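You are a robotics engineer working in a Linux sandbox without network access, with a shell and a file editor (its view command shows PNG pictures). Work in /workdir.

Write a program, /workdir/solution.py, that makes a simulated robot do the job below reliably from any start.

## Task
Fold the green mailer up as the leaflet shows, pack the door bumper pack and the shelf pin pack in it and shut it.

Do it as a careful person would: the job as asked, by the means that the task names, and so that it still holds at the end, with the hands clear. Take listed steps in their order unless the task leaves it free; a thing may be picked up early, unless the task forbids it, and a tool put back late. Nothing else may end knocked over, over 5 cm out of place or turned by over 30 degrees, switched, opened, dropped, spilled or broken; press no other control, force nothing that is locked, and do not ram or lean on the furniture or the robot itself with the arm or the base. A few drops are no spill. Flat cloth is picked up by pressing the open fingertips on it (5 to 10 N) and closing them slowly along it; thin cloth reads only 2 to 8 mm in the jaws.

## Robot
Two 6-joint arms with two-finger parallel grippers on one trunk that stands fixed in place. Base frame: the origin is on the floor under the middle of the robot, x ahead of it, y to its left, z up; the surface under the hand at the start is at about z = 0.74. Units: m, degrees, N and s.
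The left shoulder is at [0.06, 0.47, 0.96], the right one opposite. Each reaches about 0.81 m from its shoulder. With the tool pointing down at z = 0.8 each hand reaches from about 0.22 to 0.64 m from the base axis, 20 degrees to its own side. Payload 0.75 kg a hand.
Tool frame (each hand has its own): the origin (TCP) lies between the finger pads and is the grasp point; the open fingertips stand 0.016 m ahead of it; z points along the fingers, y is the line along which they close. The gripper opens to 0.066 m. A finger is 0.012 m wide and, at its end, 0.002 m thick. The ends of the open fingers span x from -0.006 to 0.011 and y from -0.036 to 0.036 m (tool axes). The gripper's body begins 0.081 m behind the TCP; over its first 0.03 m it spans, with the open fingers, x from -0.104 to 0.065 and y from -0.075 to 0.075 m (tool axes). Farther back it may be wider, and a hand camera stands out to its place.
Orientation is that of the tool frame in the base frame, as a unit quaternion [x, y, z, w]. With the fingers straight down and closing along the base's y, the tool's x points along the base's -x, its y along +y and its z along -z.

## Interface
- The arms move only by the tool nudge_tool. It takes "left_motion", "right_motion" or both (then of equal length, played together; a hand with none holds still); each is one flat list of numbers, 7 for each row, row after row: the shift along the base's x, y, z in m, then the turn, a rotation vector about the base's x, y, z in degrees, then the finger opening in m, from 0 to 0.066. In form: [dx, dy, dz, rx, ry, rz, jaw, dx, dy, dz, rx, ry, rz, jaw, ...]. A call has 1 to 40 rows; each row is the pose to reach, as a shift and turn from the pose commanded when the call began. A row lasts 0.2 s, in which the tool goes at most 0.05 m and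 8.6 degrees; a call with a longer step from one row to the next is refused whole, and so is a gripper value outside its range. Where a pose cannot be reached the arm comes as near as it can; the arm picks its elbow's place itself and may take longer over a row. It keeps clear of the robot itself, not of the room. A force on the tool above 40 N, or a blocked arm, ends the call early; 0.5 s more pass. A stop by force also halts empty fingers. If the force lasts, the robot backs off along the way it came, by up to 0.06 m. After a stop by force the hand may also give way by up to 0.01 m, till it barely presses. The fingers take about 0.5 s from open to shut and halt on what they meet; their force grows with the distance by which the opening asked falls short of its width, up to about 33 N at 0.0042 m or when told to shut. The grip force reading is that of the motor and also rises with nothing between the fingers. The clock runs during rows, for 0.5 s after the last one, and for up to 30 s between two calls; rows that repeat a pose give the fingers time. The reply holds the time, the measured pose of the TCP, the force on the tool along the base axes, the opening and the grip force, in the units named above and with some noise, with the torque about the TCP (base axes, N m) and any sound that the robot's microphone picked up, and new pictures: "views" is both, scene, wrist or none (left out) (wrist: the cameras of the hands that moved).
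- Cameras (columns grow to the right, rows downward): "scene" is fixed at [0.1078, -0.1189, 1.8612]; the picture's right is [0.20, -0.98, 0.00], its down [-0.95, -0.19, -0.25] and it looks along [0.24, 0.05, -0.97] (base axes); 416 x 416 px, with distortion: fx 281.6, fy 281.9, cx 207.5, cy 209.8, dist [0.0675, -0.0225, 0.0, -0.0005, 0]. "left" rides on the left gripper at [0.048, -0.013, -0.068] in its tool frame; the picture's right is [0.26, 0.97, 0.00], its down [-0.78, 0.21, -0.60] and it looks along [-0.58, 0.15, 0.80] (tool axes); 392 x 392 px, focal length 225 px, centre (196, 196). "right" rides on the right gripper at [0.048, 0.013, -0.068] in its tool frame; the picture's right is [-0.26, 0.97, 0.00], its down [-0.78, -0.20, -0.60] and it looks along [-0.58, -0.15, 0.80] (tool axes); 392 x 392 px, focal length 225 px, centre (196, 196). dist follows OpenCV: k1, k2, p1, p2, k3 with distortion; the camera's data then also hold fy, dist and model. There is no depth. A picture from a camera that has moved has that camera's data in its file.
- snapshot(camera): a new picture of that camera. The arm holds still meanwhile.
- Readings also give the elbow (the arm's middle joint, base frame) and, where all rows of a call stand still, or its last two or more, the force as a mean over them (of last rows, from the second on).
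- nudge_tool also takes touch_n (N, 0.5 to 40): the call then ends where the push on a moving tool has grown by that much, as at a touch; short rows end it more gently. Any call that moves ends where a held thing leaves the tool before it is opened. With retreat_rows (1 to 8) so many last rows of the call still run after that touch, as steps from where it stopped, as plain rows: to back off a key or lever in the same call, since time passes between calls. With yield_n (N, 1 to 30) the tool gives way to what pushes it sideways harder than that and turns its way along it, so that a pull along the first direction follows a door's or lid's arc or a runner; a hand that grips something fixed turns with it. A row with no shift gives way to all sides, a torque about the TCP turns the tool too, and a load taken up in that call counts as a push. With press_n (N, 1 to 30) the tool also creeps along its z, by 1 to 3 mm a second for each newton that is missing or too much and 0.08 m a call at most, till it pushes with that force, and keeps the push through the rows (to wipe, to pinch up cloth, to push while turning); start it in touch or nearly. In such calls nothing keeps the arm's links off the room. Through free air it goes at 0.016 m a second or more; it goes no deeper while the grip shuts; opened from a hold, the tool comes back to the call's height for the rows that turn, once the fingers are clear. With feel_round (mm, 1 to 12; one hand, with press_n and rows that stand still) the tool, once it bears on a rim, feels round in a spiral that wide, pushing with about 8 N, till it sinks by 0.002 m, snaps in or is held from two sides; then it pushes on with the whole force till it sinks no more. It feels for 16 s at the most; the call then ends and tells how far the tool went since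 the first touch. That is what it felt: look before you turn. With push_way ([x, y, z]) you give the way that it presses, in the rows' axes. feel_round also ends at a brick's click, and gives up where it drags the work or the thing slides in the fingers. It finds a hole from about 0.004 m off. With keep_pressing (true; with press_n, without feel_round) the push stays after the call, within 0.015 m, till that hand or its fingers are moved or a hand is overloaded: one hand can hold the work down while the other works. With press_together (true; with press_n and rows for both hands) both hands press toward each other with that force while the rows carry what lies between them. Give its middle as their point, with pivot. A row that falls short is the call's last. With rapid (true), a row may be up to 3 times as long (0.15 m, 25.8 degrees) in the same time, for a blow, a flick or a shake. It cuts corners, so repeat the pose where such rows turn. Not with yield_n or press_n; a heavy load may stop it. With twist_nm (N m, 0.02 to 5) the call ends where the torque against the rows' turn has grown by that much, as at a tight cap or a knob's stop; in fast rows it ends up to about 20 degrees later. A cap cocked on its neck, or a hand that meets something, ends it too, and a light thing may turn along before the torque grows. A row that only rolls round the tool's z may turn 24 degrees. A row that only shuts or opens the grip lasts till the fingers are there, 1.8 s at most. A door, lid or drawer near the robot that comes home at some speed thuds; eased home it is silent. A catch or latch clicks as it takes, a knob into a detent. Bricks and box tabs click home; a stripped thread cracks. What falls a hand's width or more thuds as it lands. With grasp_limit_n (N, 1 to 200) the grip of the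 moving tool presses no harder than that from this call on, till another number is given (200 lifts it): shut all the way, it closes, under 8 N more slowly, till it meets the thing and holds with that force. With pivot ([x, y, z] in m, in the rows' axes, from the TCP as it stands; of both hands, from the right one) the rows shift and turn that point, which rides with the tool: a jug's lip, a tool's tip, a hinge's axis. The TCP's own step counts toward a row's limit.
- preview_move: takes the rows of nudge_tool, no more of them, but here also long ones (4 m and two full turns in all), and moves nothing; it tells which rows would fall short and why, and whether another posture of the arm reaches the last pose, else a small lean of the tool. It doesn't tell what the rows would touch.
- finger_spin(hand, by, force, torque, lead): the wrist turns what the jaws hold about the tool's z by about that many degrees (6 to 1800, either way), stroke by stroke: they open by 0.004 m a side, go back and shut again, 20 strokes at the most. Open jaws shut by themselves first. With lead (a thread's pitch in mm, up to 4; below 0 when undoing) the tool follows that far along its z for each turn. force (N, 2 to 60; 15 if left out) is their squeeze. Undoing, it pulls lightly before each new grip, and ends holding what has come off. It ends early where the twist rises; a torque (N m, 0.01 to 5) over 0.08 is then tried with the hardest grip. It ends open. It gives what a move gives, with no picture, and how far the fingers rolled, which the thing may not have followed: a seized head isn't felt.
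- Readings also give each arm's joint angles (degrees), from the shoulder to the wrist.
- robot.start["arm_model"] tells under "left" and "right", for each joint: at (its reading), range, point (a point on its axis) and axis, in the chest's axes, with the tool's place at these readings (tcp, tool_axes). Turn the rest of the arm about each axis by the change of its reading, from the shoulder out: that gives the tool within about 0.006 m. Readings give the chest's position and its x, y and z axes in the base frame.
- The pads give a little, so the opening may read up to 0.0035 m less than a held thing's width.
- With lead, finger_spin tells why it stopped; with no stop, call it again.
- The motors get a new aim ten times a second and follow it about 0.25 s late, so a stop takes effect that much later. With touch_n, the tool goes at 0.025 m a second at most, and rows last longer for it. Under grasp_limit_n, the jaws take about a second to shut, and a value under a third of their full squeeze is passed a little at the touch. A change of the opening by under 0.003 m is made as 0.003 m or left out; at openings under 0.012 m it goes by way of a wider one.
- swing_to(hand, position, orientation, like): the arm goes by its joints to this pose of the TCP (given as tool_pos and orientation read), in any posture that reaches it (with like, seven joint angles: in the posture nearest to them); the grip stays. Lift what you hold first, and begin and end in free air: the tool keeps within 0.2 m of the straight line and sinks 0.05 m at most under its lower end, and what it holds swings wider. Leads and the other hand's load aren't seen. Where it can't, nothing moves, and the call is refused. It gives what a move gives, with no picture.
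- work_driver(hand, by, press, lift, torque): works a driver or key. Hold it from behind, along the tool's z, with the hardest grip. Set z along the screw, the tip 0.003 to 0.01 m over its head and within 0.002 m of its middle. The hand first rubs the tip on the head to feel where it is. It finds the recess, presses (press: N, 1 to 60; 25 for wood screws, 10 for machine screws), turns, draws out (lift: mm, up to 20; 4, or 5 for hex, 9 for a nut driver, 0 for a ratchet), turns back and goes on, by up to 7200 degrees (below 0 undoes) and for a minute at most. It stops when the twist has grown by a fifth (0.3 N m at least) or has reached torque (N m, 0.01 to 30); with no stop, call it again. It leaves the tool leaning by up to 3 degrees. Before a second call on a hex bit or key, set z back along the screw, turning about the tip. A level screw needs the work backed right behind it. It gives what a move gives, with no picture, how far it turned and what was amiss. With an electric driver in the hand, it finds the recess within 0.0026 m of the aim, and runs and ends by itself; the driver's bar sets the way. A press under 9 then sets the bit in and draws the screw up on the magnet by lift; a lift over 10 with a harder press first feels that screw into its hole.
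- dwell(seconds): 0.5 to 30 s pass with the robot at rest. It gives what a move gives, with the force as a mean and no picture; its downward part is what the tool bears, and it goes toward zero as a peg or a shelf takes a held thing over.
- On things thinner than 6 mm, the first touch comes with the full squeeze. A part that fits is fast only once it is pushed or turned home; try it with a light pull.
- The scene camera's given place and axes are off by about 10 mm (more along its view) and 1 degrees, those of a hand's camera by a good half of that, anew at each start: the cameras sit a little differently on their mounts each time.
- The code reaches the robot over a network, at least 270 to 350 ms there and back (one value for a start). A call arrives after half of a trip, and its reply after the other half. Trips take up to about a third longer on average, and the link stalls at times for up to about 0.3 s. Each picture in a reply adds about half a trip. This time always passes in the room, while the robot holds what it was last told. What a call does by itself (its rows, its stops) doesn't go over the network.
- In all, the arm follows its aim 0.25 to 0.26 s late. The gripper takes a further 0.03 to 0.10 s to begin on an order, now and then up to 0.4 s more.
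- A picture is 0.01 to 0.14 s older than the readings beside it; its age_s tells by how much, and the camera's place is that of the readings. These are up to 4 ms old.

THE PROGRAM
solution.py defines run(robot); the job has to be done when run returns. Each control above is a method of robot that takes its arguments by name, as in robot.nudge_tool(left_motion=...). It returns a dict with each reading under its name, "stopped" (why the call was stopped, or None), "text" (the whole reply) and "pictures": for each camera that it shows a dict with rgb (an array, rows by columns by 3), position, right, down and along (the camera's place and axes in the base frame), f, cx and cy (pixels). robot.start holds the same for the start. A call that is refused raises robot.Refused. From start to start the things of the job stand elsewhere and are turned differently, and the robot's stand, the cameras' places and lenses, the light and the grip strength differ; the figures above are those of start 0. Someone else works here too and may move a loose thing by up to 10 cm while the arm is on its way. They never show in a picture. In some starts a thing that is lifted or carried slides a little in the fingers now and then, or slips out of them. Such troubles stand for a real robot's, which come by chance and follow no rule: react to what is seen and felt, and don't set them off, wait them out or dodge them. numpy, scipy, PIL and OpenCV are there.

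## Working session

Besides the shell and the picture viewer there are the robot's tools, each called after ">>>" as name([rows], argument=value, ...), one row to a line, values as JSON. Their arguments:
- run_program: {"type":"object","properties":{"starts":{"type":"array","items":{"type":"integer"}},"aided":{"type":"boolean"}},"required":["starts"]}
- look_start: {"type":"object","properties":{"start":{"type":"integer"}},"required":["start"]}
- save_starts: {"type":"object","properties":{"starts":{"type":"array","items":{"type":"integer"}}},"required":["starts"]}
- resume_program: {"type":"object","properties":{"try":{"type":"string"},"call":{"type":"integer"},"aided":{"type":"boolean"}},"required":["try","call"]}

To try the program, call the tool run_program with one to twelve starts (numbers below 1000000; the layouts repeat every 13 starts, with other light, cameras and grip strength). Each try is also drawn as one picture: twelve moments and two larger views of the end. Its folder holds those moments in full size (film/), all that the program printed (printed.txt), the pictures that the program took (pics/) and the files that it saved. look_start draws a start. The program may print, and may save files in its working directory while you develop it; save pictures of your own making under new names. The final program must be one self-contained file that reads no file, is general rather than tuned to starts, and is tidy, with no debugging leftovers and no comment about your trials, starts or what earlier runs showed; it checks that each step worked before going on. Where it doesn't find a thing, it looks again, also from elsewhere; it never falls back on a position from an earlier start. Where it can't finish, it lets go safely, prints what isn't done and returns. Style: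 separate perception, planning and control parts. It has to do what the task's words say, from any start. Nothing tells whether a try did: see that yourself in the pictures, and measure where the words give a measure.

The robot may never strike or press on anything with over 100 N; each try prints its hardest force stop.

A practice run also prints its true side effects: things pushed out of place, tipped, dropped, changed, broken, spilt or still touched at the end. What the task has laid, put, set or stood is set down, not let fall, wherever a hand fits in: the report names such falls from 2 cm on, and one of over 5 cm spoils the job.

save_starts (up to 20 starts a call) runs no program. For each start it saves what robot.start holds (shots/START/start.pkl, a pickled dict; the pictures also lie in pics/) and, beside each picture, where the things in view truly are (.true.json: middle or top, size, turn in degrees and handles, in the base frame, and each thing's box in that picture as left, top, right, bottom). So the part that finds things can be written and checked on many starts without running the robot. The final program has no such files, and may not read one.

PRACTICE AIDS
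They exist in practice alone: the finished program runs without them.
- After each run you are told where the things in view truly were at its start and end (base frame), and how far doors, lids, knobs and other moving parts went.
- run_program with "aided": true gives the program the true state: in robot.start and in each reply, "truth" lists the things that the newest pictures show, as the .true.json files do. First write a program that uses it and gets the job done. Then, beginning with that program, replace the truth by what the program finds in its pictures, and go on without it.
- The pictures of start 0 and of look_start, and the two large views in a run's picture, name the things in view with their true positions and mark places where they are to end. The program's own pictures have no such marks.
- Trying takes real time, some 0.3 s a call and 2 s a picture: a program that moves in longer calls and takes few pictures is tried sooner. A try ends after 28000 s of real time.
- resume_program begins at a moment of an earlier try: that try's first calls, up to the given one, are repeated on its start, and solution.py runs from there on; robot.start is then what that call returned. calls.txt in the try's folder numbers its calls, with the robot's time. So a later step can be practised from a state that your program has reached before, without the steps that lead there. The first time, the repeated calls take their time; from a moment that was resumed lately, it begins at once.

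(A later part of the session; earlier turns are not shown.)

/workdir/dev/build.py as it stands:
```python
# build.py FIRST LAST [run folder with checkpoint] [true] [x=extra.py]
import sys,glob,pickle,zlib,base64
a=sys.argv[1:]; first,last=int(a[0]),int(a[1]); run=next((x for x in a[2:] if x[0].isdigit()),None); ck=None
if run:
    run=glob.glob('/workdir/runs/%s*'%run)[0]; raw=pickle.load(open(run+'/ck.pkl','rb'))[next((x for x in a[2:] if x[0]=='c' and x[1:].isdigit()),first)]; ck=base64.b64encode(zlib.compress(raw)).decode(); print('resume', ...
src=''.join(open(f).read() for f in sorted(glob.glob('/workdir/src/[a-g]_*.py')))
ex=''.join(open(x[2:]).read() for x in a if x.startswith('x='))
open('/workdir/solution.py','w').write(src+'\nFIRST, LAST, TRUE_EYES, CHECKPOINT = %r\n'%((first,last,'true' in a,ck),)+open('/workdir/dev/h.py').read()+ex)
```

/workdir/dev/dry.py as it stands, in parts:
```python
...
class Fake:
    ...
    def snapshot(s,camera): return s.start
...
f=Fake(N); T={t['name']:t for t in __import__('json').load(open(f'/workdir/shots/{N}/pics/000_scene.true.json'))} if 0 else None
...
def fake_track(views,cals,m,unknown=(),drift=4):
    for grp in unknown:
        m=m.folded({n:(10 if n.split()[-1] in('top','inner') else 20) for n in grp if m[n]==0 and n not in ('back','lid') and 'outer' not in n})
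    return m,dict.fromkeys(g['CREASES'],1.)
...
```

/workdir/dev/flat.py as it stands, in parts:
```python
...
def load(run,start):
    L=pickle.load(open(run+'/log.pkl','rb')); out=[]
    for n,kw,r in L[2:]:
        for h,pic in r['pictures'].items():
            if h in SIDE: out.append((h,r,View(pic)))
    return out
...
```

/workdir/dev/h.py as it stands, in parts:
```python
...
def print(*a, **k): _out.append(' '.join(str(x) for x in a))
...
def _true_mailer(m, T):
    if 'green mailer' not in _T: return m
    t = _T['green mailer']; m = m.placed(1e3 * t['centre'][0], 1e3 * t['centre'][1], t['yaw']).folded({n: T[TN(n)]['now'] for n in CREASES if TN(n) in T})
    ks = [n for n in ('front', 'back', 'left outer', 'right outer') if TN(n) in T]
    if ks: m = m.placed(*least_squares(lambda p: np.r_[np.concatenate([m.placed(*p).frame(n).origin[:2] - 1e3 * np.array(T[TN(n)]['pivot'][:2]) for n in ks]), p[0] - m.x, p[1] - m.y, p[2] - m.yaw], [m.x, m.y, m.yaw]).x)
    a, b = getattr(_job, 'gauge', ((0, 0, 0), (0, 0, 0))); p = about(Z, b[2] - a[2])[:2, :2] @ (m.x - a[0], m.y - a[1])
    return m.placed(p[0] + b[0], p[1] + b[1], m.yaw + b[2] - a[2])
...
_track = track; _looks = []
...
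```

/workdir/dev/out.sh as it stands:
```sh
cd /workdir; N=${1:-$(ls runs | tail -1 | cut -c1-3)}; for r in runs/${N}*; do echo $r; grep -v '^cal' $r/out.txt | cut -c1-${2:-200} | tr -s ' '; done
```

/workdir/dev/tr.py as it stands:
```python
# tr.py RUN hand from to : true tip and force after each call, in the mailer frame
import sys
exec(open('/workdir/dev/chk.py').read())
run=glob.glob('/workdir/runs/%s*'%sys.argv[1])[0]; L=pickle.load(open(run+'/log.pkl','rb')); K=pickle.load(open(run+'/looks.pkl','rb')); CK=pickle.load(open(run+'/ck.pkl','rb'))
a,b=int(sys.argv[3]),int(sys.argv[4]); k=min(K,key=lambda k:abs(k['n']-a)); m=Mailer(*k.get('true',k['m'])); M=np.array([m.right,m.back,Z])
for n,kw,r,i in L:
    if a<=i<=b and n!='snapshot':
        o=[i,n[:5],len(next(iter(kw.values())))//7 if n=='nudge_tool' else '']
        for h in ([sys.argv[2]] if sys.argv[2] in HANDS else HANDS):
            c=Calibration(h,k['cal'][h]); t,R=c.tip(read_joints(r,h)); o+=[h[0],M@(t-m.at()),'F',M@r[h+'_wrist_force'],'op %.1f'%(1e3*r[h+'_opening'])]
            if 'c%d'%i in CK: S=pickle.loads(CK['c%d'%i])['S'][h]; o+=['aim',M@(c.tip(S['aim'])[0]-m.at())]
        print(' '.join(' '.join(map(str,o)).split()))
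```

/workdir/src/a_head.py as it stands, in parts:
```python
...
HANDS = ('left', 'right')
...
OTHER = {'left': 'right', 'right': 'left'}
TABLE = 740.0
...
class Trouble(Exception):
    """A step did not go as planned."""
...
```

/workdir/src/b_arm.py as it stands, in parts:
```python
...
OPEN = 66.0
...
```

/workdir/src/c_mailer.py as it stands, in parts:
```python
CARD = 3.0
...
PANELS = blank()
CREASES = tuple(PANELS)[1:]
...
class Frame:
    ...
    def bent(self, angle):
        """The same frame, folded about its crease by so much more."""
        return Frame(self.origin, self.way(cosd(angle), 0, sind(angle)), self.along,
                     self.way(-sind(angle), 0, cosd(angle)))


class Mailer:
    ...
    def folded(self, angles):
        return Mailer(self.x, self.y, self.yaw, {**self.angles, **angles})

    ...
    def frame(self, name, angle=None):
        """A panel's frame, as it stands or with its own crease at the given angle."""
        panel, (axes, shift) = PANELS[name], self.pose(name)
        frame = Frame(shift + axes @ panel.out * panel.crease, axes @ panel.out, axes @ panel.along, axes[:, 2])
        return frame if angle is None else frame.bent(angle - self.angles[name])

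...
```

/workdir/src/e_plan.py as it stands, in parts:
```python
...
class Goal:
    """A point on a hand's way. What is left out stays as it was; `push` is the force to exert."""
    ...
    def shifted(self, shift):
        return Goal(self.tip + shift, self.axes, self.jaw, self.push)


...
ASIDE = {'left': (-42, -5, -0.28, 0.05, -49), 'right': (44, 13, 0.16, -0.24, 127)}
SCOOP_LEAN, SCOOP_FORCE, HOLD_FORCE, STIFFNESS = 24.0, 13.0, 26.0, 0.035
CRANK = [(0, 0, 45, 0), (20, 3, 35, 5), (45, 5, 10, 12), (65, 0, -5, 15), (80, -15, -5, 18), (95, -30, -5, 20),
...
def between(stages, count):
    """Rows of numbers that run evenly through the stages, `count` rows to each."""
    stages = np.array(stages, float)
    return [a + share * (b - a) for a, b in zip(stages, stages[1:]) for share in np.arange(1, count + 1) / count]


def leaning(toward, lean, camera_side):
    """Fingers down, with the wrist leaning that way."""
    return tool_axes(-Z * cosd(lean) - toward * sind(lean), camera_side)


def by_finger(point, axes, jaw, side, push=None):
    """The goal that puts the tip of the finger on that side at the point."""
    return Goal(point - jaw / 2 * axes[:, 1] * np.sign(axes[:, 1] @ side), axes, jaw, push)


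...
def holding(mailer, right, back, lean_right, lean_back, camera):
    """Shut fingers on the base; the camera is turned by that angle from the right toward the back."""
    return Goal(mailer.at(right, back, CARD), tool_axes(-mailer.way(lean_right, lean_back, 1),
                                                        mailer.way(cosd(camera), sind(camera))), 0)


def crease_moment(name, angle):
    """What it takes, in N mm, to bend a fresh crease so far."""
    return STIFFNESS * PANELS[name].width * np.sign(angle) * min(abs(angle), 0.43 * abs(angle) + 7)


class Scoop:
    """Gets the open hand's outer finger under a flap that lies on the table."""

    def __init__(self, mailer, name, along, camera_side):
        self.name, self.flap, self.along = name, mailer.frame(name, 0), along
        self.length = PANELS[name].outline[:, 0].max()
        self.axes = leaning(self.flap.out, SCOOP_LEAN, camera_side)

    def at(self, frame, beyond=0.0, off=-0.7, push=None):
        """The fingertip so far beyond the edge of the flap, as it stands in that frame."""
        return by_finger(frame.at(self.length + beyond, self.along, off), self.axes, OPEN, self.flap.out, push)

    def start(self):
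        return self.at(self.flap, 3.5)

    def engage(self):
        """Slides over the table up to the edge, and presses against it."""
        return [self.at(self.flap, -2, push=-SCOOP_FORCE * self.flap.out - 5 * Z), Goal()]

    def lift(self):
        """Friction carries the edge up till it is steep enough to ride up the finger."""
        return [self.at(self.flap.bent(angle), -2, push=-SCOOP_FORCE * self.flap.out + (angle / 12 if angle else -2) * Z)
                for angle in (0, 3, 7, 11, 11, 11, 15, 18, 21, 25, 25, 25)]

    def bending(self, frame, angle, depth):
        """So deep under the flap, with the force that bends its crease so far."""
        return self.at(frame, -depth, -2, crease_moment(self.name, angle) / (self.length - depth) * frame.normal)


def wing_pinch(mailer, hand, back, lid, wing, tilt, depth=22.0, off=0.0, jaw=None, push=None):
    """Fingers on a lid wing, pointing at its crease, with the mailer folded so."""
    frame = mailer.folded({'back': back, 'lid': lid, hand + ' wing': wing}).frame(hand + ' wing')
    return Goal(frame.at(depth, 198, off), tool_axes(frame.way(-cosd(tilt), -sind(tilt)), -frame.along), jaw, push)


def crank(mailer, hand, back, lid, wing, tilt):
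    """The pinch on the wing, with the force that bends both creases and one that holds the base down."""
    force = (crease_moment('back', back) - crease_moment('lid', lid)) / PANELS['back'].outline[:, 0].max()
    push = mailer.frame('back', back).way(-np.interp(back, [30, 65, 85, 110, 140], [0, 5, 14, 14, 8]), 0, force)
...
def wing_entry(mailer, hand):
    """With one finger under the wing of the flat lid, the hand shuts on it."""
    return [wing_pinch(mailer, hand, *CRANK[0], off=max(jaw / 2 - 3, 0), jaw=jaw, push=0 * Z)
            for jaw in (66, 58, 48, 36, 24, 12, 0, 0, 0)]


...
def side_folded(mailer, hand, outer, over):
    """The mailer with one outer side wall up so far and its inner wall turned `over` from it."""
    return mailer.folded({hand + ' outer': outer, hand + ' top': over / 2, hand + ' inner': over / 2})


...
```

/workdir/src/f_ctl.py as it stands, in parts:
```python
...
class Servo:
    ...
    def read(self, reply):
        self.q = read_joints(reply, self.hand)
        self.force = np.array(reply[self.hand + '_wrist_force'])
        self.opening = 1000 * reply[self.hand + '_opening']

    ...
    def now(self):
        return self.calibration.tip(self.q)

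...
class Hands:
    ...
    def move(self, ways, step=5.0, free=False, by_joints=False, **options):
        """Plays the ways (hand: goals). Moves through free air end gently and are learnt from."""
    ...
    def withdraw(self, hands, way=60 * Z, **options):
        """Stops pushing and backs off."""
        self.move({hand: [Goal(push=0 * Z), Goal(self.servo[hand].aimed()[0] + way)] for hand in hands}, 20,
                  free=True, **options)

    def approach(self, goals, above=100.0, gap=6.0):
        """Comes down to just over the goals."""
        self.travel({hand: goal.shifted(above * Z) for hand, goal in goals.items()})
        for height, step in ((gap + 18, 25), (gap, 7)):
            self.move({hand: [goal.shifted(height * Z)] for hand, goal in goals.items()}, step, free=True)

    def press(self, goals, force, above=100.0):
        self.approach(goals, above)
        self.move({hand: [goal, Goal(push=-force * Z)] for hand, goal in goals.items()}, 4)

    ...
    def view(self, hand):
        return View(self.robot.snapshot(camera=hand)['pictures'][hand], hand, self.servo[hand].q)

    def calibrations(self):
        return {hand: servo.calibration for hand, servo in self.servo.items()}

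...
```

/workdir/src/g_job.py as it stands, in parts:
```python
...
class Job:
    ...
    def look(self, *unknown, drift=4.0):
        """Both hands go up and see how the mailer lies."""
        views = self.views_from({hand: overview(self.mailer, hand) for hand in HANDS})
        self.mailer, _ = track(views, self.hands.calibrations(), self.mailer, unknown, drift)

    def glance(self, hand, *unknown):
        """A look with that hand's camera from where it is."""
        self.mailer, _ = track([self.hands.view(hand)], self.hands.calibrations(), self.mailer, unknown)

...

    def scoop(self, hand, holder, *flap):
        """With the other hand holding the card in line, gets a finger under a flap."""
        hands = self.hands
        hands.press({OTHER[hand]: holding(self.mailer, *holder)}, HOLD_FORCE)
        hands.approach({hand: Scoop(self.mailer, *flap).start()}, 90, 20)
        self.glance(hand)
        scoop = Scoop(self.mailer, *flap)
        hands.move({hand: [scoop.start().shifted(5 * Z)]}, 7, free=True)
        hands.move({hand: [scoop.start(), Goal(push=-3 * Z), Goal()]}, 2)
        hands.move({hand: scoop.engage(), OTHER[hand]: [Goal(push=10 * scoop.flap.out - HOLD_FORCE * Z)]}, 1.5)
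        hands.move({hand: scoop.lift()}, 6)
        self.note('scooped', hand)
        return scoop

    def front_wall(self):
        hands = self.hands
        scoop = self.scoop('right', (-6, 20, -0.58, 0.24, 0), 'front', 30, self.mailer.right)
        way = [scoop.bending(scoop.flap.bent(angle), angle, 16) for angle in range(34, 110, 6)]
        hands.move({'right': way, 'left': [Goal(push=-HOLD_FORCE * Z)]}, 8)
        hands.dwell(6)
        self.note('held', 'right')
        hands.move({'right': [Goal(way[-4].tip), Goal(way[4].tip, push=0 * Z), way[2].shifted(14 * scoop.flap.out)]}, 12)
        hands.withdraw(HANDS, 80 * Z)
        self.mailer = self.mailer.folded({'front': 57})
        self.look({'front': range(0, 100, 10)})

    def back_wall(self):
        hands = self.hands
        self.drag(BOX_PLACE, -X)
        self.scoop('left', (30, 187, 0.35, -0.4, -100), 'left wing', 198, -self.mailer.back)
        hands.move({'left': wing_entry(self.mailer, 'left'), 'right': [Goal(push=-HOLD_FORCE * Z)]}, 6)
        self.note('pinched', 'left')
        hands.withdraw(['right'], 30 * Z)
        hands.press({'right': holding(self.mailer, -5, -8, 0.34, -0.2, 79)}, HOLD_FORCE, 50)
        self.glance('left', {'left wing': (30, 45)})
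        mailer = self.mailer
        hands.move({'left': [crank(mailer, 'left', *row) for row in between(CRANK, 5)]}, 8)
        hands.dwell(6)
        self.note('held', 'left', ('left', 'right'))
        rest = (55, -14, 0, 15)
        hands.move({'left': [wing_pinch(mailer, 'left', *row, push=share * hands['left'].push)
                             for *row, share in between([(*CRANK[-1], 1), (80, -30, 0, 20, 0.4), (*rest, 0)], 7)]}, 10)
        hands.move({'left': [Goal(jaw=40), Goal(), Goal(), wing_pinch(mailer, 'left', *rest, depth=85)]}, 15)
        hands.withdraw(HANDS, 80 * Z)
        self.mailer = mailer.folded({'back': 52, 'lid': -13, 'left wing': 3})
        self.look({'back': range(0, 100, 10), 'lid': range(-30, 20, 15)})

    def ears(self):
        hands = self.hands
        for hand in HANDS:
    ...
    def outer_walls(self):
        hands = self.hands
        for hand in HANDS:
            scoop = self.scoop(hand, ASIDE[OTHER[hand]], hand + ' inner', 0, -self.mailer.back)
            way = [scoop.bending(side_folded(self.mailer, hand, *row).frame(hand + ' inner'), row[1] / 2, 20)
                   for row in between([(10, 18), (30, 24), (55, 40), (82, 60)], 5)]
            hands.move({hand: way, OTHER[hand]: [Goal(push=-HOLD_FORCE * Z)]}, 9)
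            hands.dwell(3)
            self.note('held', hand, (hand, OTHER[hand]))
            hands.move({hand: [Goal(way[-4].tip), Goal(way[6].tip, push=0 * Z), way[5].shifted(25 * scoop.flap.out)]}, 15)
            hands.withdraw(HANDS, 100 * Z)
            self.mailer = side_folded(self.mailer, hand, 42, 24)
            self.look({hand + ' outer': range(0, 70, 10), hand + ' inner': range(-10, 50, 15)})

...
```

>>> resume_program(try="022_start4", call=73, aided=true)

```text
start 4: the program ran to its end; ended at 582 s after 214 calls; force stops 0; side effects: none; picture: runs/029_start4/film.png
truly, at the start (base frame, m): green mailer middle [0.334, 0.038, 0.741], turned -94.0 degrees; door bumper pack middle [0.454, -0.21, 0.749], turned 110.0 degrees; green mailer inside top [0.338, 0.038, 0.743], turned -94.0 degrees; shelf pin pack middle [0.48, 0.357, 0.749], turned -172.0 degrees; green mailer right outer wall middle [0.323, -0.097, 0.741], turned to 0.0 degrees (shut 90.0, open 0.0); green mailer right wall top middle [0.321, -0.131, 0.741], turned to 0.0 degrees (shut 90.0, open 0.0); green mailer right back ear middle [0.418, -0.098, 0.741], turned to 0.0 degrees (shut 90.0, open 0.0); green mailer right inner wall middle [0.318, -0.166, 0.741], turned to 0.0 degrees (shut 90.0, open 0.0); green mailer right front ear middle [0.23, -0.083, 0.741], turned to -0.0 degrees (shut 90.0, open 0.0); green mailer back wall middle [0.429, 0.031, 0.741], turned to -0.0 degrees (shut 90.0, open 0.0); green mailer front wall middle [0.239, 0.045, 0.741], turned to 0.0 degrees (shut 90.0, open 0.0); green mailer left wall top middle [0.347, 0.207, 0.741], turned to 0.0 degrees (shut 90.0, open 0.0); green mailer right lid wing middle [0.515,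 -0.092, 0.741], turned to 0.0 degrees (shut 90.0, open 0.0); green mailer left inner wall middle [0.349, 0.241, 0.741], turned to 0.0 degrees (shut 90.0, open 0.0); green mailer left outer wall middle [0.344, 0.173, 0.741], turned to 0.0 degrees (shut 90.0, open 0.0); green mailer lid middle [0.523, 0.023, 0.741], turned to -0.0 degrees (shut 90.0, open 0.0)
truly, at the end (base frame, m): green mailer middle [0.41, 0.089, 0.742], turned -80.0 degrees; door bumper pack middle [0.358, -0.371, 0.749], turned 1.0 degrees; green mailer inside top [0.414, 0.09, 0.743], turned -80.0 degrees; shelf pin pack middle [0.332, 0.455, 0.749], turned -179.0 degrees; green mailer left wall top middle [0.381, 0.257, 0.742], turned to 1.0 degrees (shut 90.0, open 0.0); green mailer right front ear middle [0.34, -0.054, 0.742], turned to -0.0 degrees (shut 90.0, open 0.0); green mailer left inner wall middle [0.375, 0.29, 0.743], turned to 1.1 degrees (shut 90.0, open 0.0); green mailer left outer wall middle [0.387, 0.222, 0.742], turned to 0.3 degrees (shut 90.0, open 0.0); green mailer right wall top middle [0.44, -0.078, 0.742], turned to 1.1 degrees (shut 90.0, open 0.0); green mailer right outer wall middle [0.434, -0.044, 0.742], turned to 0.3 degrees (shut 90.0, open 0.0); green mailer right inner wall middle [0.446, -0.112, 0.743], turned to 1.1 degrees (shut 90.0, open 0.0); green mailer left front ear middle [0.295, 0.2, 0.742], turned to -0.0 degrees (shut 90.0, open 0.0); green mailer left back ear middle [0.481, 0.232, 0.742], turned to 0.1 degrees (shut 90.0, open 0.0); green mailer right back ear middle [0.525, -0.021, 0.742], turned to 0.0 degrees (shut 90.0, open 0.0); green mailer front wall middle [0.316, 0.073, 0.742], turned to 1.0 degrees (shut 90.0, open 0.0);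 green mailer back wall middle [0.504, 0.106, 0.742], turned to 0.0 degrees (shut 90.0, open 0.0)
truly, parts that move: green mailer right outer wall turns from 90 (shut) to 0 (open) degrees: 0 at the start, 0 to 10.8 on the way, 0.3 at the end; green mailer right wall top turns from 90 (shut) to 0 (open) degrees: 0 at the start, 0 to 5.4 on the way, 1.1 at the end; green mailer right back ear turns from 90 (shut) to 0 (open) degrees: 0 at the start, 0 to 0.1 on the way, 0 at the end; green mailer right inner wall turns from 90 (shut) to 0 (open) degrees: 0 at the start, 0 to 4.9 on the way, 1.1 at the end; green mailer right front ear turns from 90 (shut) to 0 (open) degrees: -0 at the start, -0 to -0 on the way, -0 at the end; green mailer back wall turns from 90 (shut) to 0 (open) degrees: -0 at the start, -0 to -0 on the way, 0 at the end; green mailer front wall turns from 90 (shut) to 0 (open) degrees: 0 at the start, 0 to 2.3 on the way, 1 at the end; green mailer left wall top turns from 90 (shut) to 0 (open) degrees: 0 at the start, 0 to 4 on the way, 1 at the end
```

```bash
cd /workdir; sh dev/out.sh
```

```text
runs/029_start4
== step 3 fold the front wall call 73 t 193
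front holder F [-0.6 1. 25.1]
(24, 12, 3, 1.5) (2.9,0.6 F-1,3) (-0.9,0.4 F10,1) (-1.0,0.5 F11,1) edge 2.0 (-1.0,0.6 F8,-2) H29 rest 1.2 @412 86 -79.8
(24, 12, 3, 0) (2.7,-0.5 F-0,2) (-1.1,-0.6 F10,3) edge 1.7 (-0.8,-0.3 F8,-4) H29 rest 1.4 @412 86 -79.7
(24, 8, 3, 1.5) (3.4,-0.9 F0,3) (-0.8,-0.6 F10,3) (-1.0,-0.6 F8,5) edge 1.6 (-1.0,-0.5 F6,-4) H28 rest 1.3 @412 86 -79.7
(24, 17, 3, 1.5) (3.0,-0.7 F-0,4) (-1.3,-0.5 F13,2) (-1.3,-0.5 F15,4) edge 2.4 (-0.9,-0.6 F13,-4) H25 rest 1.1 @413 86 -79.7
(14, 12, 3, 1.5) (3.1,-0.6 F2,0) (-0.4,-0.8 F9,1) (-0.5,-0.8 F11,2) edge 2.5 (-0.8,-0.5 F9,-4) H24 rest 1.2 @413 86 -79.7
131 TRUE @412 86 -79.6 
left inner holder F [ 4. 6.3 27.6]
(24, 12, 3, 1.5) (2.2,0.1 F0,1) (-0.1,-0.4 F11,2) (-0.1,-0.3 F13,4) edge 5.1 (0.1,-0.6 F10,-3) H27 rest 1.9 @413 86 -79.9
(24, 12, 3, 0) (3.7,-1.1 F0,0) (-0.3,-2.3 F10,-1) edge 7.5 (-0.4,-1.8 F11,-2) H26 rest 3.5 @413 85 -80.0
(24, 8, 3, 1.5) (3.1,-0.4 F1,1) (-0.3,-3.3 F8,-0) (-0.4,-3.1 F9,-0) edge 7.0 (-0.0,-2.0 F7,-3) H27 rest 3.3 @413 85 -80.0
(24, 17, 3, 1.5) (2.5,-0.8 F0,1) (-0.6,-1.9 F16,1) (-0.6,-2.0 F15,0) edge 9.2 (-1.0,-2.4 F16,-2) H28 rest 3.8 @413 84 -80.4
(14, 12, 3, 1.5) (3.9,-1.1 F-0,-1) (-0.3,-2.8 F11,0) (-0.4,-2.7 F12,-1) edge 8.5 (-0.1,-1.9 F10,-2) H26 rest 3.9 @413 84 -80.6
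(34, 12, 3, 1.5) (3.0,-0.6 F-0,1) (-8.5,-1.0 F3,0) (-9.6,-0.5 F2,-0) edge 24.0 (-13.0,-10.9 F1,-3) H27 rest 3.2 @413 84 -80.6
(46, 12, 5, 2) (3.1,-0.9 F-0,1) (-10.5,-1.2 F1,-0) (-10.9,-0.9 F1,-0) edge 21.4 (-14.0,-8.5 F-0,-3) H26 rest 3.2 @413 84 -80.6
209 TRUE @413 84 -80.5 
right inner holder F [-0.3 1.4 28.5]
(24, 12, 3, 1.5) (3.6,0.7 F-0,-0) (-0.5,-0.0 F9,0) (-0.5,-0.0 F9,1) edge 4.1 (-0.6,-0.1 F10,-2) H27 rest 2.5 @413 84 -80.6
(24, 12, 3, 0) (4.5,0.4 F-0,1) (-1.1,-2.5 F9,3) edge 5.9 (-1.1,-1.9 F9,-2) H28 rest 3.0 @413 84 -80.6
(24, 8, 3, 1.5) (2.8,-1.1 F-0,1) (-1.2,-2.7 F5,0) (-1.3,-2.6 F6,-1) edge 8.7 (-1.5,-3.7 F4,-2) H26 rest 4.4 @413 84 -80.6
(24, 17, 3, 1.5) (5.4,-2.1 F1,0) (-2.0,-4.2 F14,0) (-2.0,-4.2 F15,1) edge 7.7 (-1.8,-3.5 F12,-2) H30 rest 4.4 @413 84 -80.6
(14, 12, 3, 1.5) (4.9,-1.6 F1,0) (-0.7,-4.4 F11,0) (-0.8,-4.2 F11,0) edge 6.5 (-1.0,-2.2 F12,-3) H28 rest 4.3 @414 84 -80.4
(34, 12, 3, 1.5) (3.5,-0.6 F0,1) (-12.6,-2.1 F3,-0) (-16.2,-1.7 F3,-1) edge 30.6 (-21.8,-15.5 F1,-2) H28 rest 3.5 @414 84 -80.4
(46, 16, 7, 2) (4.4,-2.8 F-1,3) (-19.3,-1.6 F4,1) (-31.1,-0.9 F1,1) edge 35.4 (-35.3,-13.4 F-2,-3) H27 rest 3.2 @413 84 -80.5
287 TRUE @413 84 -80.5 
== end call 287 t 580
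```

```bash
cd /workdir
python3 - <<'E'
p='src/e_plan.py'; s=open(p).read()
a=s.index("class Scoop:"); b=s.index("def wing_pinch")
s=s[:a]+'''class Scoop:
    """Raises the edge of a flap that lies on the table, so that the open hand's outer finger gets under it."""

    def __init__(self, mailer, name, along, camera_side):
        self.name, self.along, self.camera_side = name, along, camera_side
        self.length, flat = PANELS[name].outline[:, 0].max(), mailer.folded(dict.fromkeys(CREASES, 0))
        self.flap, self.edge = flat.frame(name), mailer.frame(name).at(self.length, along)
        self.gap = self.edge[2] - TABLE - CARD / 2

    def at(self, frame, beyond=0.0, off=-1.0, push=None, lean=SCOOP_LEAN):
        """The fingertip so far beyond the edge of the flap, as it stands in that frame."""
        return by_finger(frame.at(self.length + beyond, self.along, off),
                         leaning(self.flap.out, lean, self.camera_side), OPEN, self.flap.out, push)

    def start(self):
        return self.at(self.flap, 4)

    def engage(self):
        """Slides over the table up to the edge, and presses against it."""
        return [self.at(self.flap, -1.5, push=-SCOOP_FORCE * self.flap.out - 4 * Z)] + [Goal()] * 6

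    def lift(self):
        """Friction carries the edge up, till the crease has taken a set; then the finger lets go."""
        way = [self.at(self.flap.bent(angle), -1.5, push=self.flap.bent(angle).way(
            -SCOOP_FORCE, 0, crease_moment(self.name, angle) / self.length)) for angle in (0, 1.5, 3, 5, *range(9, 46, 4))]
        return way + [Goal()] * 8 + [self.at(self.flap.bent(40), 8, push=0 * Z), self.start().shifted(20 * Z)]

    def under(self, lean):
        """Down to the table, and in under the raised edge."""
        return [self.at(self.flap, beyond, off, push, lean) for beyond, off, push in (
            (6, 8, 0 * Z), (4, 0, -Z), (-3, 0, -Z - 2 * self.flap.out))]

    def bending(self, frame, angle, depth, lean=SCOOP_LEAN):
        """So deep under the flap, with the force that bends its crease so far."""
        return self.at(frame, -depth, -2, crease_moment(self.name, angle) / (self.length - depth) * frame.normal, lean)


'''+s[b:]
s=s.replace("24.0, 13.0, 26.0, 0.035","24.0, 12.0, 26.0, 0.035")
s=s.replace("for jaw in (66, 58, 48, 36, 24, 12, 0, 0, 0)]","for jaw in (66, 66, 58, 48, 36, 24, 12, 0, 0, 0)]")
open(p,'w').write(s)
p='src/g_job.py'; s=open(p).read()
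a=s.index("    def scoop("); b=s.index("    def front_wall")
s=s[:a]+'''    def scoop(self, hand, holder, *flap):
        """With the other hand holding the card in line, raises a flap's edge off the table."""
        hands = self.hands
        hands.press({OTHER[hand]: holding(self.mailer, *holder)}, HOLD_FORCE)
        hands.approach({hand: Scoop(self.mailer, *flap).start()}, 90, 20)
        for _ in range(6):
            self.glance(hand, {flap[0]: (0, 10, 20)})
            scoop = Scoop(self.mailer, *flap)
            if scoop.gap > 7:
                return scoop
            hands.move({hand: [scoop.start().shifted(5 * Z)]}, 7, free=True)
            hands.move({hand: [scoop.start(), Goal(push=-4 * Z), Goal()]}, 2)
            hands.move({hand: scoop.engage(), OTHER[hand]: [Goal(push=6 * scoop.flap.out - HOLD_FORCE * Z)]}, 1.5)
            hands.move({hand: scoop.lift()}, 7)
            hands.move({OTHER[hand]: [Goal(push=-HOLD_FORCE * Z)]})
            self.mailer = self.mailer.folded({flap[0]: 15})
        raise Trouble('the %s does not come off the table' % flap[0])

'''+s[b:]
s=s.replace('''        way = [scoop.bending(scoop.flap.bent(angle), angle, 16) for angle in range(34, 110, 6)]
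        hands.move({'right': way, 'left': [Goal(push=-HOLD_FORCE * Z)]}, 8)
''','''        way = [scoop.bending(scoop.flap.bent(angle), angle, min(angle / 2.5, 16)) for angle in range(10, 110, 6)]
        hands.move({'right': scoop.under(SCOOP_LEAN) + way}, 7)
''')
s=s.replace("[Goal(way[-4].tip), Goal(way[4].tip, push=0 * Z), way[2].shifted(14 * scoop.flap.out)]","[Goal(way[-4].tip), Goal(way[7].tip, push=0 * Z), Goal(way[6].tip + 14 * scoop.flap.out)]")
s=s.replace('''        self.scoop('left', (30, 187, 0.35, -0.4, -100), 'left wing', 198, -self.mailer.back)
        hands.move({'left': wing_entry(self.mailer, 'left'), 'right': [Goal(push=-HOLD_FORCE * Z)]}, 6)
''','''        scoop = self.scoop('left', (30, 187, 0.35, -0.4, -100), 'left wing', 198, -self.mailer.back)
        hands.move({'left': scoop.under(40) + [scoop.bending(scoop.flap.bent(8), 20, 14, 45)] + wing_entry(self.mailer, 'left')}, 6)
''')
s=s.replace('''            way = [scoop.bending(side_folded(self.mailer, hand, *row).frame(hand + ' inner'), row[1] / 2, 20)
                   for row in between([(10, 18), (30, 24), (55, 40), (82, 60)], 5)]
            hands.move({hand: way, OTHER[hand]: [Goal(push=-HOLD_FORCE * Z)]}, 9)
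''','''            way = [scoop.bending(side_folded(self.mailer, hand, outer, over).frame(hand + ' inner'), over / 2, depth, lean)
                   for outer, over, depth, lean in between([(0, 0, 4, 36), (8, 12, 20, 36), (30, 24, 20, 30), (55, 40, 20, 24), (82, 60, 20, 24)], 5)]
            hands.move({hand: scoop.under(36) + way}, 9)
''')
s=s.replace("[Goal(way[-4].tip), Goal(way[6].tip, push=0 * Z), way[5].shifted(25 * scoop.flap.out)]","[Goal(way[-4].tip), Goal(way[11].tip, push=0 * Z), Goal(way[10].tip + 25 * scoop.flap.out)]")
open(p,'w').write(s)
E
sed -i "s/if m\[n\]==0 and n not in ('back','lid')/if abs(m[n])<1 and n not in ('back','lid')/" dev/dry.py; python3 dev/build.py 3 6 022; python3 dev/dry.py 4
```

```text
resume 022_start4 call 73
== step 3 fold the front wall call 73 t 0
   8 front_wall hands.move({'right': scoop.under(SCOOP_LEAN) + way :: r.tip/front -1
== step 4 fold the back wall call 88 t 48
   16 back_wall>drag hands.move(ways, 15) :: l.tip/front -1 l.fing/lfe 2 r.fing/rfe -1
   17 back_wall>drag hands.move({hand: [way[-1].shifted(-hands[hand].mi :: l.tip/front -1
   27 back_wall hands.move({'left': scoop.under(40) + [scoop.bendi :: l.tip/lw -1
== step 5 fold the ears in call 123 t 153
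   48 ears hands.move({hand: way}, 9) :: l.fing/lfe 2 l.tip/lfe -1
   54 ears hands.move({hand: way}, 9) :: l.fing/lbe -1 l.tip/lbe -1
   67 ears hands.move({hand: way}, 9) :: r.fing/rfe 2 r.tip/rfe -1
   73 ears hands.move({hand: way}, 9) :: r.fing/rbe -1 r.tip/rbe -1
== step 6 fold the outer side walls call 173 t 302
   86 outer_walls hands.move({hand: scoop.under(36) + way}, 9) :: l.tip/li -1
   98 outer_walls hands.move({hand: scoop.under(36) + way}, 9) :: r.tip/ri -1
== end call 205 t 401
dry 101 calls 401 s
```

```bash
cd /workdir; python3 - <<'E'
p='src/g_job.py'; s=open(p).read()
s=s.replace("        self.note('pinched', 'left')\n","        self.note('pinched', 'left')\n        if hands['left'].opening < 0.3 and not hands.robot.dry:\n            self.note('empty')\n")
s=s.replace("'lid': range(-30, 20, 15)})\n","'lid': range(-30, 20, 15)})\n        if min(self.mailer['front'], self.mailer['back']) < 40:\n            raise Trouble('walls')\n")
open(p,'w').write(s)
E
python3 dev/build.py 3 6 022
```

```text
resume 022_start4 call 73
```

>>> resume_program(try="022_start4", call=73, aided=true)

```text
start 4: the program ran to its end; ended at 309 s after 43 calls; force stops 0; side effects: spares is still touched; picture: runs/030_start4/film.png
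truly, at the start (base frame, m): green mailer middle [0.334, 0.038, 0.741], turned -94.0 degrees; door bumper pack middle [0.454, -0.21, 0.749], turned 110.0 degrees; green mailer inside top [0.338, 0.038, 0.743], turned -94.0 degrees; shelf pin pack middle [0.48, 0.357, 0.749], turned -172.0 degrees; green mailer right outer wall middle [0.323, -0.097, 0.741], turned to 0.0 degrees (shut 90.0, open 0.0); green mailer right wall top middle [0.321, -0.131, 0.741], turned to 0.0 degrees (shut 90.0, open 0.0); green mailer right back ear middle [0.418, -0.098, 0.741], turned to 0.0 degrees (shut 90.0, open 0.0); green mailer right inner wall middle [0.318, -0.166, 0.741], turned to 0.0 degrees (shut 90.0, open 0.0); green mailer right front ear middle [0.23, -0.083, 0.741], turned to -0.0 degrees (shut 90.0, open 0.0); green mailer back wall middle [0.429, 0.031, 0.741], turned to -0.0 degrees (shut 90.0, open 0.0); green mailer front wall middle [0.239, 0.045, 0.741], turned to 0.0 degrees (shut 90.0, open 0.0); green mailer left wall top middle [0.347, 0.207, 0.741], turned to 0.0 degrees (shut 90.0, open 0.0); green mailer right lid wing middle [0.515, -0.092, 0.741], turned to 0.0 degrees (shut 90.0, open 0.0); green mailer left inner wall middle [0.349, 0.241, 0.741], turned to 0.0 degrees (shut 90.0, open 0.0); green mailer left outer wall middle [0.344, 0.173, 0.741], turned to 0.0 degrees (shut 90.0, open 0.0); green mailer lid middle [0.523, 0.023, 0.741], turned to -0.0 degrees (shut 90.0, open 0.0)
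truly, at the end (base frame, m): green mailer middle [0.408, 0.091, 0.741], turned -79.0 degrees; door bumper pack middle [0.358, -0.371, 0.749], turned 1.0 degrees; green mailer inside top [0.412, 0.092, 0.743], turned -79.0 degrees; shelf pin pack middle [0.332, 0.455, 0.749], turned -179.0 degrees; green mailer front wall middle [0.315, 0.073, 0.741], turned to -0.0 degrees (shut 90.0, open 0.0); green mailer back wall middle [0.502, 0.109, 0.741], turned to 0.0 degrees (shut 90.0, open 0.0); green mailer right front ear middle [0.34, -0.053, 0.742], turned to 0.0 degrees (shut 90.0, open 0.0); green mailer left outer wall middle [0.383, 0.224, 0.741], turned to 0.0 degrees (shut 90.0, open 0.0); green mailer left back ear middle [0.477, 0.235, 0.742], turned to 0.1 degrees (shut 90.0, open 0.0); green mailer right outer wall middle [0.433, -0.042, 0.741], turned to -0.0 degrees (shut 90.0, open 0.0); green mailer left wall top middle [0.377, 0.258, 0.742], turned to 0.1 degrees (shut 90.0, open 0.0); green mailer right back ear middle [0.525, -0.018, 0.742], turned to 0.0 degrees (shut 90.0, open 0.0); green mailer left front ear middle [0.292, 0.2, 0.742], turned to 0.0 degrees (shut 90.0, open 0.0); green mailer lid middle [0.595, 0.126, 0.741], turned to -0.0 degrees (shut 90.0, open 0.0); green mailer right wall top middle [0.44, -0.076, 0.742], turned to 0.1 degrees (shut 90.0, open 0.0); green mailer left inner wall middle [0.371, 0.292, 0.742], turned to 0.0 degrees (shut 90.0, open 0.0)
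truly, parts that move: green mailer right outer wall turns from 90 (shut) to 0 (open) degrees: 0 at the start, 0 to 0 on the way, -0 at the end; green mailer right wall top turns from 90 (shut) to 0 (open) degrees: 0 at the start, 0 to 0.1 on the way, 0.1 at the end; green mailer right back ear turns from 90 (shut) to 0 (open) degrees: 0 at the start, 0 to 0.1 on the way, 0 at the end; green mailer right inner wall turns from 90 (shut) to 0 (open) degrees: 0 at the start, 0 to 0 on the way, -0 at the end; green mailer right front ear turns from 90 (shut) to 0 (open) degrees: -0 at the start, -0 to -0 on the way, 0 at the end; green mailer back wall turns from 90 (shut) to 0 (open) degrees: -0 at the start, -0 to -0 on the way, 0 at the end; green mailer front wall turns from 90 (shut) to 0 (open) degrees: 0 at the start, 0 to 0.3 on the way, -0 at the end; green mailer left wall top turns from 90 (shut) to 0 (open) degrees: 0 at the start, 0 to 0.1 on the way, 0.1 at the end
ile "solution.py", line 1059, in front_wall
    scoop = self.scoop('right', (-6, 20, -0.58, 0.24, 0), 'front', 30, self.mailer.right)
  File "solution.py", line 1055, in scoop
    raise Trouble('the %s does not come off the table' % flap[0])
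<run_path>.Trouble: the front does not come off the table
```

```bash
cd /workdir; sh dev/out.sh
```

```text
runs/030_start4
== step 3 fold the front wall call 73 t 193
81 SEEN @412 86 -80.2 | err 0.7 -0.2 -0.3 
87 SEEN @413 86 -80.3 | err 0.8 -0.3 -0.5 
93 SEEN @412 86 -80.2 | err 0.6 0.1 -0.3 
99 SEEN @413 86 -80.3 | err 1.1 -0.2 -0.4 
105 SEEN @412 86 -80.2 | err 0.8 -0.0 -0.3 
111 SEEN @412 86 -80.2 | err 0.9 0.1 -0.4 
Traceback (most recent call last):
 File "solution.py", line 1243, in run
 step()
 ~~~~^^
 File "solution.py", line 1059, in front_wall
 scoop = self.scoop('right', (-6, 20, -0.58, 0.24, 0), 'front', 30, self.mailer.right)
 File "solution.py", line 1055, in scoop
 raise Trouble('the %s does not come off the table' % flap[0])
<run_path>.Trouble: the front does not come off the table
```

```bash
cd /workdir; python3 dev/tr.py 030 right 80 99 | cut -c1-120; python3 dev/tr.py 029 right 80 90 | cut -c1-120; python3 - <<'E'
import pickle,numpy as np
np.set_printoptions(precision=1,suppress=True,linewidth=200)
for run,ns in (('030',(84,)),('029',(84,))):
    L=pickle.load(open('/workdir/runs/%s_start4/log.pkl'%run,'rb'))
    for n,kw,r,i in L:
        if n=='nudge_tool' and 83<=i<=86 and 'right_motion' in kw: print(run,i,(np.array(kw['right_motion']).reshape(-1,7)[:9,[0,2]]*1e3).round(1).tolist())
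E
```

```text
80 nudge 5 r [ 29.9 -97.8 35.2] F [ 3. -1.9 1.7] op 65.8
82 nudge 5 r [ 30. -99.1 18.8] F [-1.2 0.8 2.3] op 65.8 aim [ 30. -99.1 18.8]
83 nudge 5 r [ 30.5 -100.3 15.4] F [ 1.6 -1. 5.4] op 65.3 aim [ 29.6 -100. 13.9]
84 nudge 10 r [ 30.7 -95.5 15.6] F [ 4.8 -11.1 5.5] op 66.0 aim [ 29.7 -94.5 13.9]
85 nudge 31 r [ 29.7 -99.7 33.1] F [-1.1 0.6 1.4] op 65.8 aim [ 29.6 -100. 33.9]
86 nudge 2 r [ 29.9 -99.7 32.7] F [-0.9 0.5 0.3] op 65.8
88 nudge 5 r [ 28.2 -98.8 21.4] F [ 1.2 -0.4 0.9] op 65.8 aim [ 28.2 -98.8 21.4]
89 nudge 6 r [ 28.4 -99.8 16.1] F [-0.8 0.5 0.2] op 65.8 aim [ 29.4 -100. 13.9]
90 nudge 10 r [ 28.9 -95.4 15.5] F [-1.2 -7.7 6.2] op 66.0 aim [ 29.5 -94.5 13.9]
91 nudge 31 r [ 31.2 -99.9 35.5] F [-1.2 0.9 1.3] op 65.8 aim [ 29.4 -100. 33.9]
92 nudge 2 r [ 31.4 -100. 35. ] F [-0.6 1.1 0.9] op 65.8
94 nudge 5 r [ 31.7 -100.6 18.5] F [ 0.7 -0.4 1.8] op 65.8 aim [ 31.7 -100.6 18.5]
95 nudge 5 r [ 30.2 -100. 15.4] F [ 0.5 -0.7 5. ] op 65.3 aim [ 29.4 -100.1 13.9]
96 nudge 10 r [ 30.5 -95.3 15.3] F [ 4.5 -12.3 3.4] op 66.0 aim [ 29.4 -94.6 13.9]
97 nudge 31 r [ 29.6 -100. 32.8] F [-0.6 0.6 1. ] op 65.8 aim [ 29.4 -100.1 33.9]
98 nudge 2 r [ 30.3 -100.3 31.9] F [-0.9 0.3 1.4] op 65.8
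80 nudge 6 r [ 29.9 -101.5 38.7] F [ 0.1 -0. 1.2] op 65.8 aim [ 29.9 -101.5 38.7]
81 nudge 5 r [ 29.6 -99.3 21.7] F [ 3.2 -1.6 1.7] op 65.8 aim [ 29.6 -99.3 21.7]
82 nudge 6 r [ 29.1 -100.5 15.5] F [-4.1 1.1 3. ] op 65.6 aim [ 29.6 -100.9 14.2]
83 nudge 5 r [ 30.9 -96.5 15.5] F [ 3.4 -9.9 1.3] op 66.0 aim [ 29.6 -95.4 14.2]
84 dwell r [ 30.7 -96.4 15.4] F [ 3.8 -10.9 0.8] op 66.0 aim [ 29.6 -95.4 14.2]
85 nudge 4 r [ 30.7 -96.3 17.3] F [ 0.7 -8.4 -2.5] op 66.0
87 nudge 8 r [ 31.1 -110.3 33.5] F [-3.7 2.3 -2. ] op 65.8
89 nudge 3 r [ 31.5 -101.5 39.7] F [ 4.8 -3.3 0.8] op 65.8 aim [ 31.5 -101.5 39.7]
90 nudge 3 r [ 29.2 -100.3 39.7] F [ 4.8 -3.5 0.7] op 65.8 aim [ 29.2 -100.3 39.7]
030 83 [[-0.6, -2.0], [-0.8, -3.6], [-1.1, -5.2], [0.7, -1.3], [0.7, -1.3]]
030 84 [[10.1, -4.5], [19.6, -2.9], [29.1, -1.4], [38.6, 0.2], [38.2, 6.3], [38.2, 6.3], [38.2, 6.3], [38.2, 6.3], [38.2, 6.3]]
030 85 [[1.5, 6.6], [1.8, 15.8], [1.8, 17.1], [1.8, 18.9], [4.0, 24.8], [4.6, 28.2], [5.1, 31.3], [5.9, 34.2], [6.8, 37.0]]
029 83 [[10.1, -4.4], [19.6, -2.9], [29.1, -1.3], [38.5, 0.3], [38.0, 6.4]]
029 85 [[0.8, 3.3], [1.5, 14.5], [1.6, 16.3], [1.7, 18.7]]
```

```bash
cd /workdir; cat > dev/e17.py <<'E'
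def _exp(s):
    hands = s.hands; r = hands.robot
    def tm(h):
        if r.dry: return s.mailer
        r.fresh = {}; r.snapshot(camera=h); return _true_mailer(s.mailer, r.fresh)
    V = ((24, 12, 4), (16, 12, 4), (8, 12, 4), (0, 12, 4), (16, 7, 2), (8, 7, 2), (8, 17, 4), (24, 7, 2))
    for h, name, hold, along, cam, trials in (
        ('right', 'front', (-6, 20, -0.58, 0.24, 0), 30, s.mailer.right, V),
        ('left', 'left inner', (30, 0, .4, 0, -90), 0, -s.mailer.back, V)):
        o = OTHER[h]
        hands.press({o: holding(s.mailer, *hold)}, HOLD_FORCE); first = True; m = None
        for lean, force, down in trials:
            if first: hands.approach({h: Scoop(s.mailer, name, along, cam).start()}, 90, 20); first = False
            if r.dry: m = s.mailer
            else: m = _track([hands.view(h)], hands.calibrations(), s.mailer)[0]
            sc = Scoop(m, name, along, cam); f = sc.flap; at = lambda *a, **k: sc.at(*a, lean=lean, **k)
            def st(k):
                g = m.folded(k.angles).frame(name); p, R = hands[h].now()
                d = p + hands[h].opening / 2 * R[:, 1] * np.sign(R[:, 1] @ f.out) - g.at(sc.length, 0)
                return '%.1f(%.1f,%.1f F%.0f,%.0f)' % (g.at(sc.length)[2] - 741.5, d @ g.out, d @ g.normal, hands[h].force @ f.out, hands[h].force[2])
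            hands.move({h: [at(f, 4, 20)]}, 7, free=True); hands.move({h: [at(f, 4, 5)]}, 7, free=True)
            hands.move({h: [at(f, 4), Goal(push=-down * Z), Goal()]}, 2); t = [st(tm(h))]
            hands.move({h: [at(f, -1.5, push=-force * f.out - down * Z)] + [Goal()] * 5, o: [Goal(push=-HOLD_FORCE * Z + 6 * f.out)]}, 1.5); t.append(st(tm(h)))
            for part in ((0, 1.5, 3, 5), (7, 9, 11)):
                hands.move({h: [at(f.bent(a), -1.5, push=f.bent(a).way(-force, 0, a / 9)) for a in part]}, 6); t.append(st(tm(h)))
            hands.move({h: [Goal(push=0 * Z), at(f.bent(11), 10), at(f, 8, 25), at(f, -12, 22), at(f, -12, 2), Goal(push=-6 * Z), Goal(), Goal(), at(f, -12, 20, push=0 * Z), at(f, 4, 20)], o: [Goal(push=-HOLD_FORCE * Z)]}, 8)
            print((lean, force, down), *t)
        hands.withdraw(HANDS, 80 * Z); s.look()
Job.front_wall = _exp
E
python3 dev/build.py 3 3 022 x=dev/e17.py; python3 dev/dry.py 4 | grep -v '^(' | cut -c1-160
```

```text
resume 022_start4 call 73
== step 3 fold the front wall call 73 t 0
   35 _exp hands.move({h: [Goal(push=0 * Z), at(f.bent(11), 1 :: HANDS 29
== end call 207 t 333
dry 130 calls 333 s
```

>>> resume_program(try="022_start4", call=73, aided=true)

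```text
start 4: the program ran to its end; ended at 561 s after 214 calls; force stops 0; side effects: none; picture: runs/031_start4/film.png
truly, at the start (base frame, m): green mailer middle [0.334, 0.038, 0.741], turned -94.0 degrees; door bumper pack middle [0.454, -0.21, 0.749], turned 110.0 degrees; green mailer inside top [0.338, 0.038, 0.743], turned -94.0 degrees; shelf pin pack middle [0.48, 0.357, 0.749], turned -172.0 degrees; green mailer right outer wall middle [0.323, -0.097, 0.741], turned to 0.0 degrees (shut 90.0, open 0.0); green mailer right wall top middle [0.321, -0.131, 0.741], turned to 0.0 degrees (shut 90.0, open 0.0); green mailer right back ear middle [0.418, -0.098, 0.741], turned to 0.0 degrees (shut 90.0, open 0.0); green mailer right inner wall middle [0.318, -0.166, 0.741], turned to 0.0 degrees (shut 90.0, open 0.0); green mailer right front ear middle [0.23, -0.083, 0.741], turned to -0.0 degrees (shut 90.0, open 0.0); green mailer back wall middle [0.429, 0.031, 0.741], turned to -0.0 degrees (shut 90.0, open 0.0); green mailer front wall middle [0.239, 0.045, 0.741], turned to 0.0 degrees (shut 90.0, open 0.0); green mailer left wall top middle [0.347, 0.207, 0.741], turned to 0.0 degrees (shut 90.0, open 0.0); green mailer right lid wing middle [0.515, -0.092, 0.741], turned to 0.0 degrees (shut 90.0, open 0.0); green mailer left inner wall middle [0.349, 0.241, 0.741], turned to 0.0 degrees (shut 90.0, open 0.0); green mailer left outer wall middle [0.344, 0.173, 0.741], turned to 0.0 degrees (shut 90.0, open 0.0); green mailer lid middle [0.523, 0.023, 0.741], turned to -0.0 degrees (shut 90.0, open 0.0)
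truly, at the end (base frame, m): green mailer middle [0.409, 0.089, 0.742], turned -79.0 degrees; door bumper pack middle [0.358, -0.371, 0.749], turned 1.0 degrees; green mailer inside top [0.413, 0.09, 0.743], turned -79.0 degrees; shelf pin pack middle [0.332, 0.455, 0.749], turned -179.0 degrees; green mailer left wall top middle [0.378, 0.256, 0.742], turned to -0.1 degrees (shut 90.0, open 0.0); green mailer right front ear middle [0.34, -0.055, 0.742], turned to 0.0 degrees (shut 90.0, open 0.0); green mailer left outer wall middle [0.385, 0.222, 0.742], turned to 0.0 degrees (shut 90.0, open 0.0); green mailer left inner wall middle [0.372, 0.29, 0.742], turned to 0.0 degrees (shut 90.0, open 0.0); green mailer right outer wall middle [0.434, -0.044, 0.742], turned to 0.0 degrees (shut 90.0, open 0.0); green mailer right wall top middle [0.441, -0.078, 0.742], turned to 0.1 degrees (shut 90.0, open 0.0); green mailer right inner wall middle [0.447, -0.112, 0.742], turned to -0.0 degrees (shut 90.0, open 0.0); green mailer left front ear middle [0.293, 0.198, 0.742], turned to 0.0 degrees (shut 90.0, open 0.0); green mailer left back ear middle [0.479, 0.233, 0.742], turned to 0.1 degrees (shut 90.0, open 0.0); green mailer front wall middle [0.316, 0.072, 0.742], turned to 0.0 degrees (shut 90.0, open 0.0); green mailer right back ear middle [0.526, -0.02, 0.742], turned to 0.0 degrees (shut 90.0, open 0.0); green mailer back wall middle [0.504, 0.107, 0.742], turned to -0.0 degrees (shut 90.0, open 0.0)
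truly, parts that move: green mailer right outer wall turns from 90 (shut) to 0 (open) degrees: 0 at the start, 0 to 0 on the way, 0 at the end; green mailer right wall top turns from 90 (shut) to 0 (open) degrees: 0 at the start, 0 to 0.1 on the way, 0.1 at the end; green mailer right back ear turns from 90 (shut) to 0 (open) degrees: 0 at the start, 0 to 0.1 on the way, 0 at the end; green mailer right inner wall turns from 90 (shut) to 0 (open) degrees: 0 at the start, 0 to 0 on the way, -0 at the end; green mailer right front ear turns from 90 (shut) to 0 (open) degrees: -0 at the start, -0 to -0 on the way, 0 at the end; green mailer back wall turns from 90 (shut) to 0 (open) degrees: -0 at the start, -0 to -0 on the way, -0 at the end; green mailer front wall turns from 90 (shut) to 0 (open) degrees: 0 at the start, 0 to 6.7 on the way, 0 at the end; green mailer left wall top turns from 90 (shut) to 0 (open) degrees: 0 at the start, -0.1 to 5.2 on the way, -0.1 at the end
```

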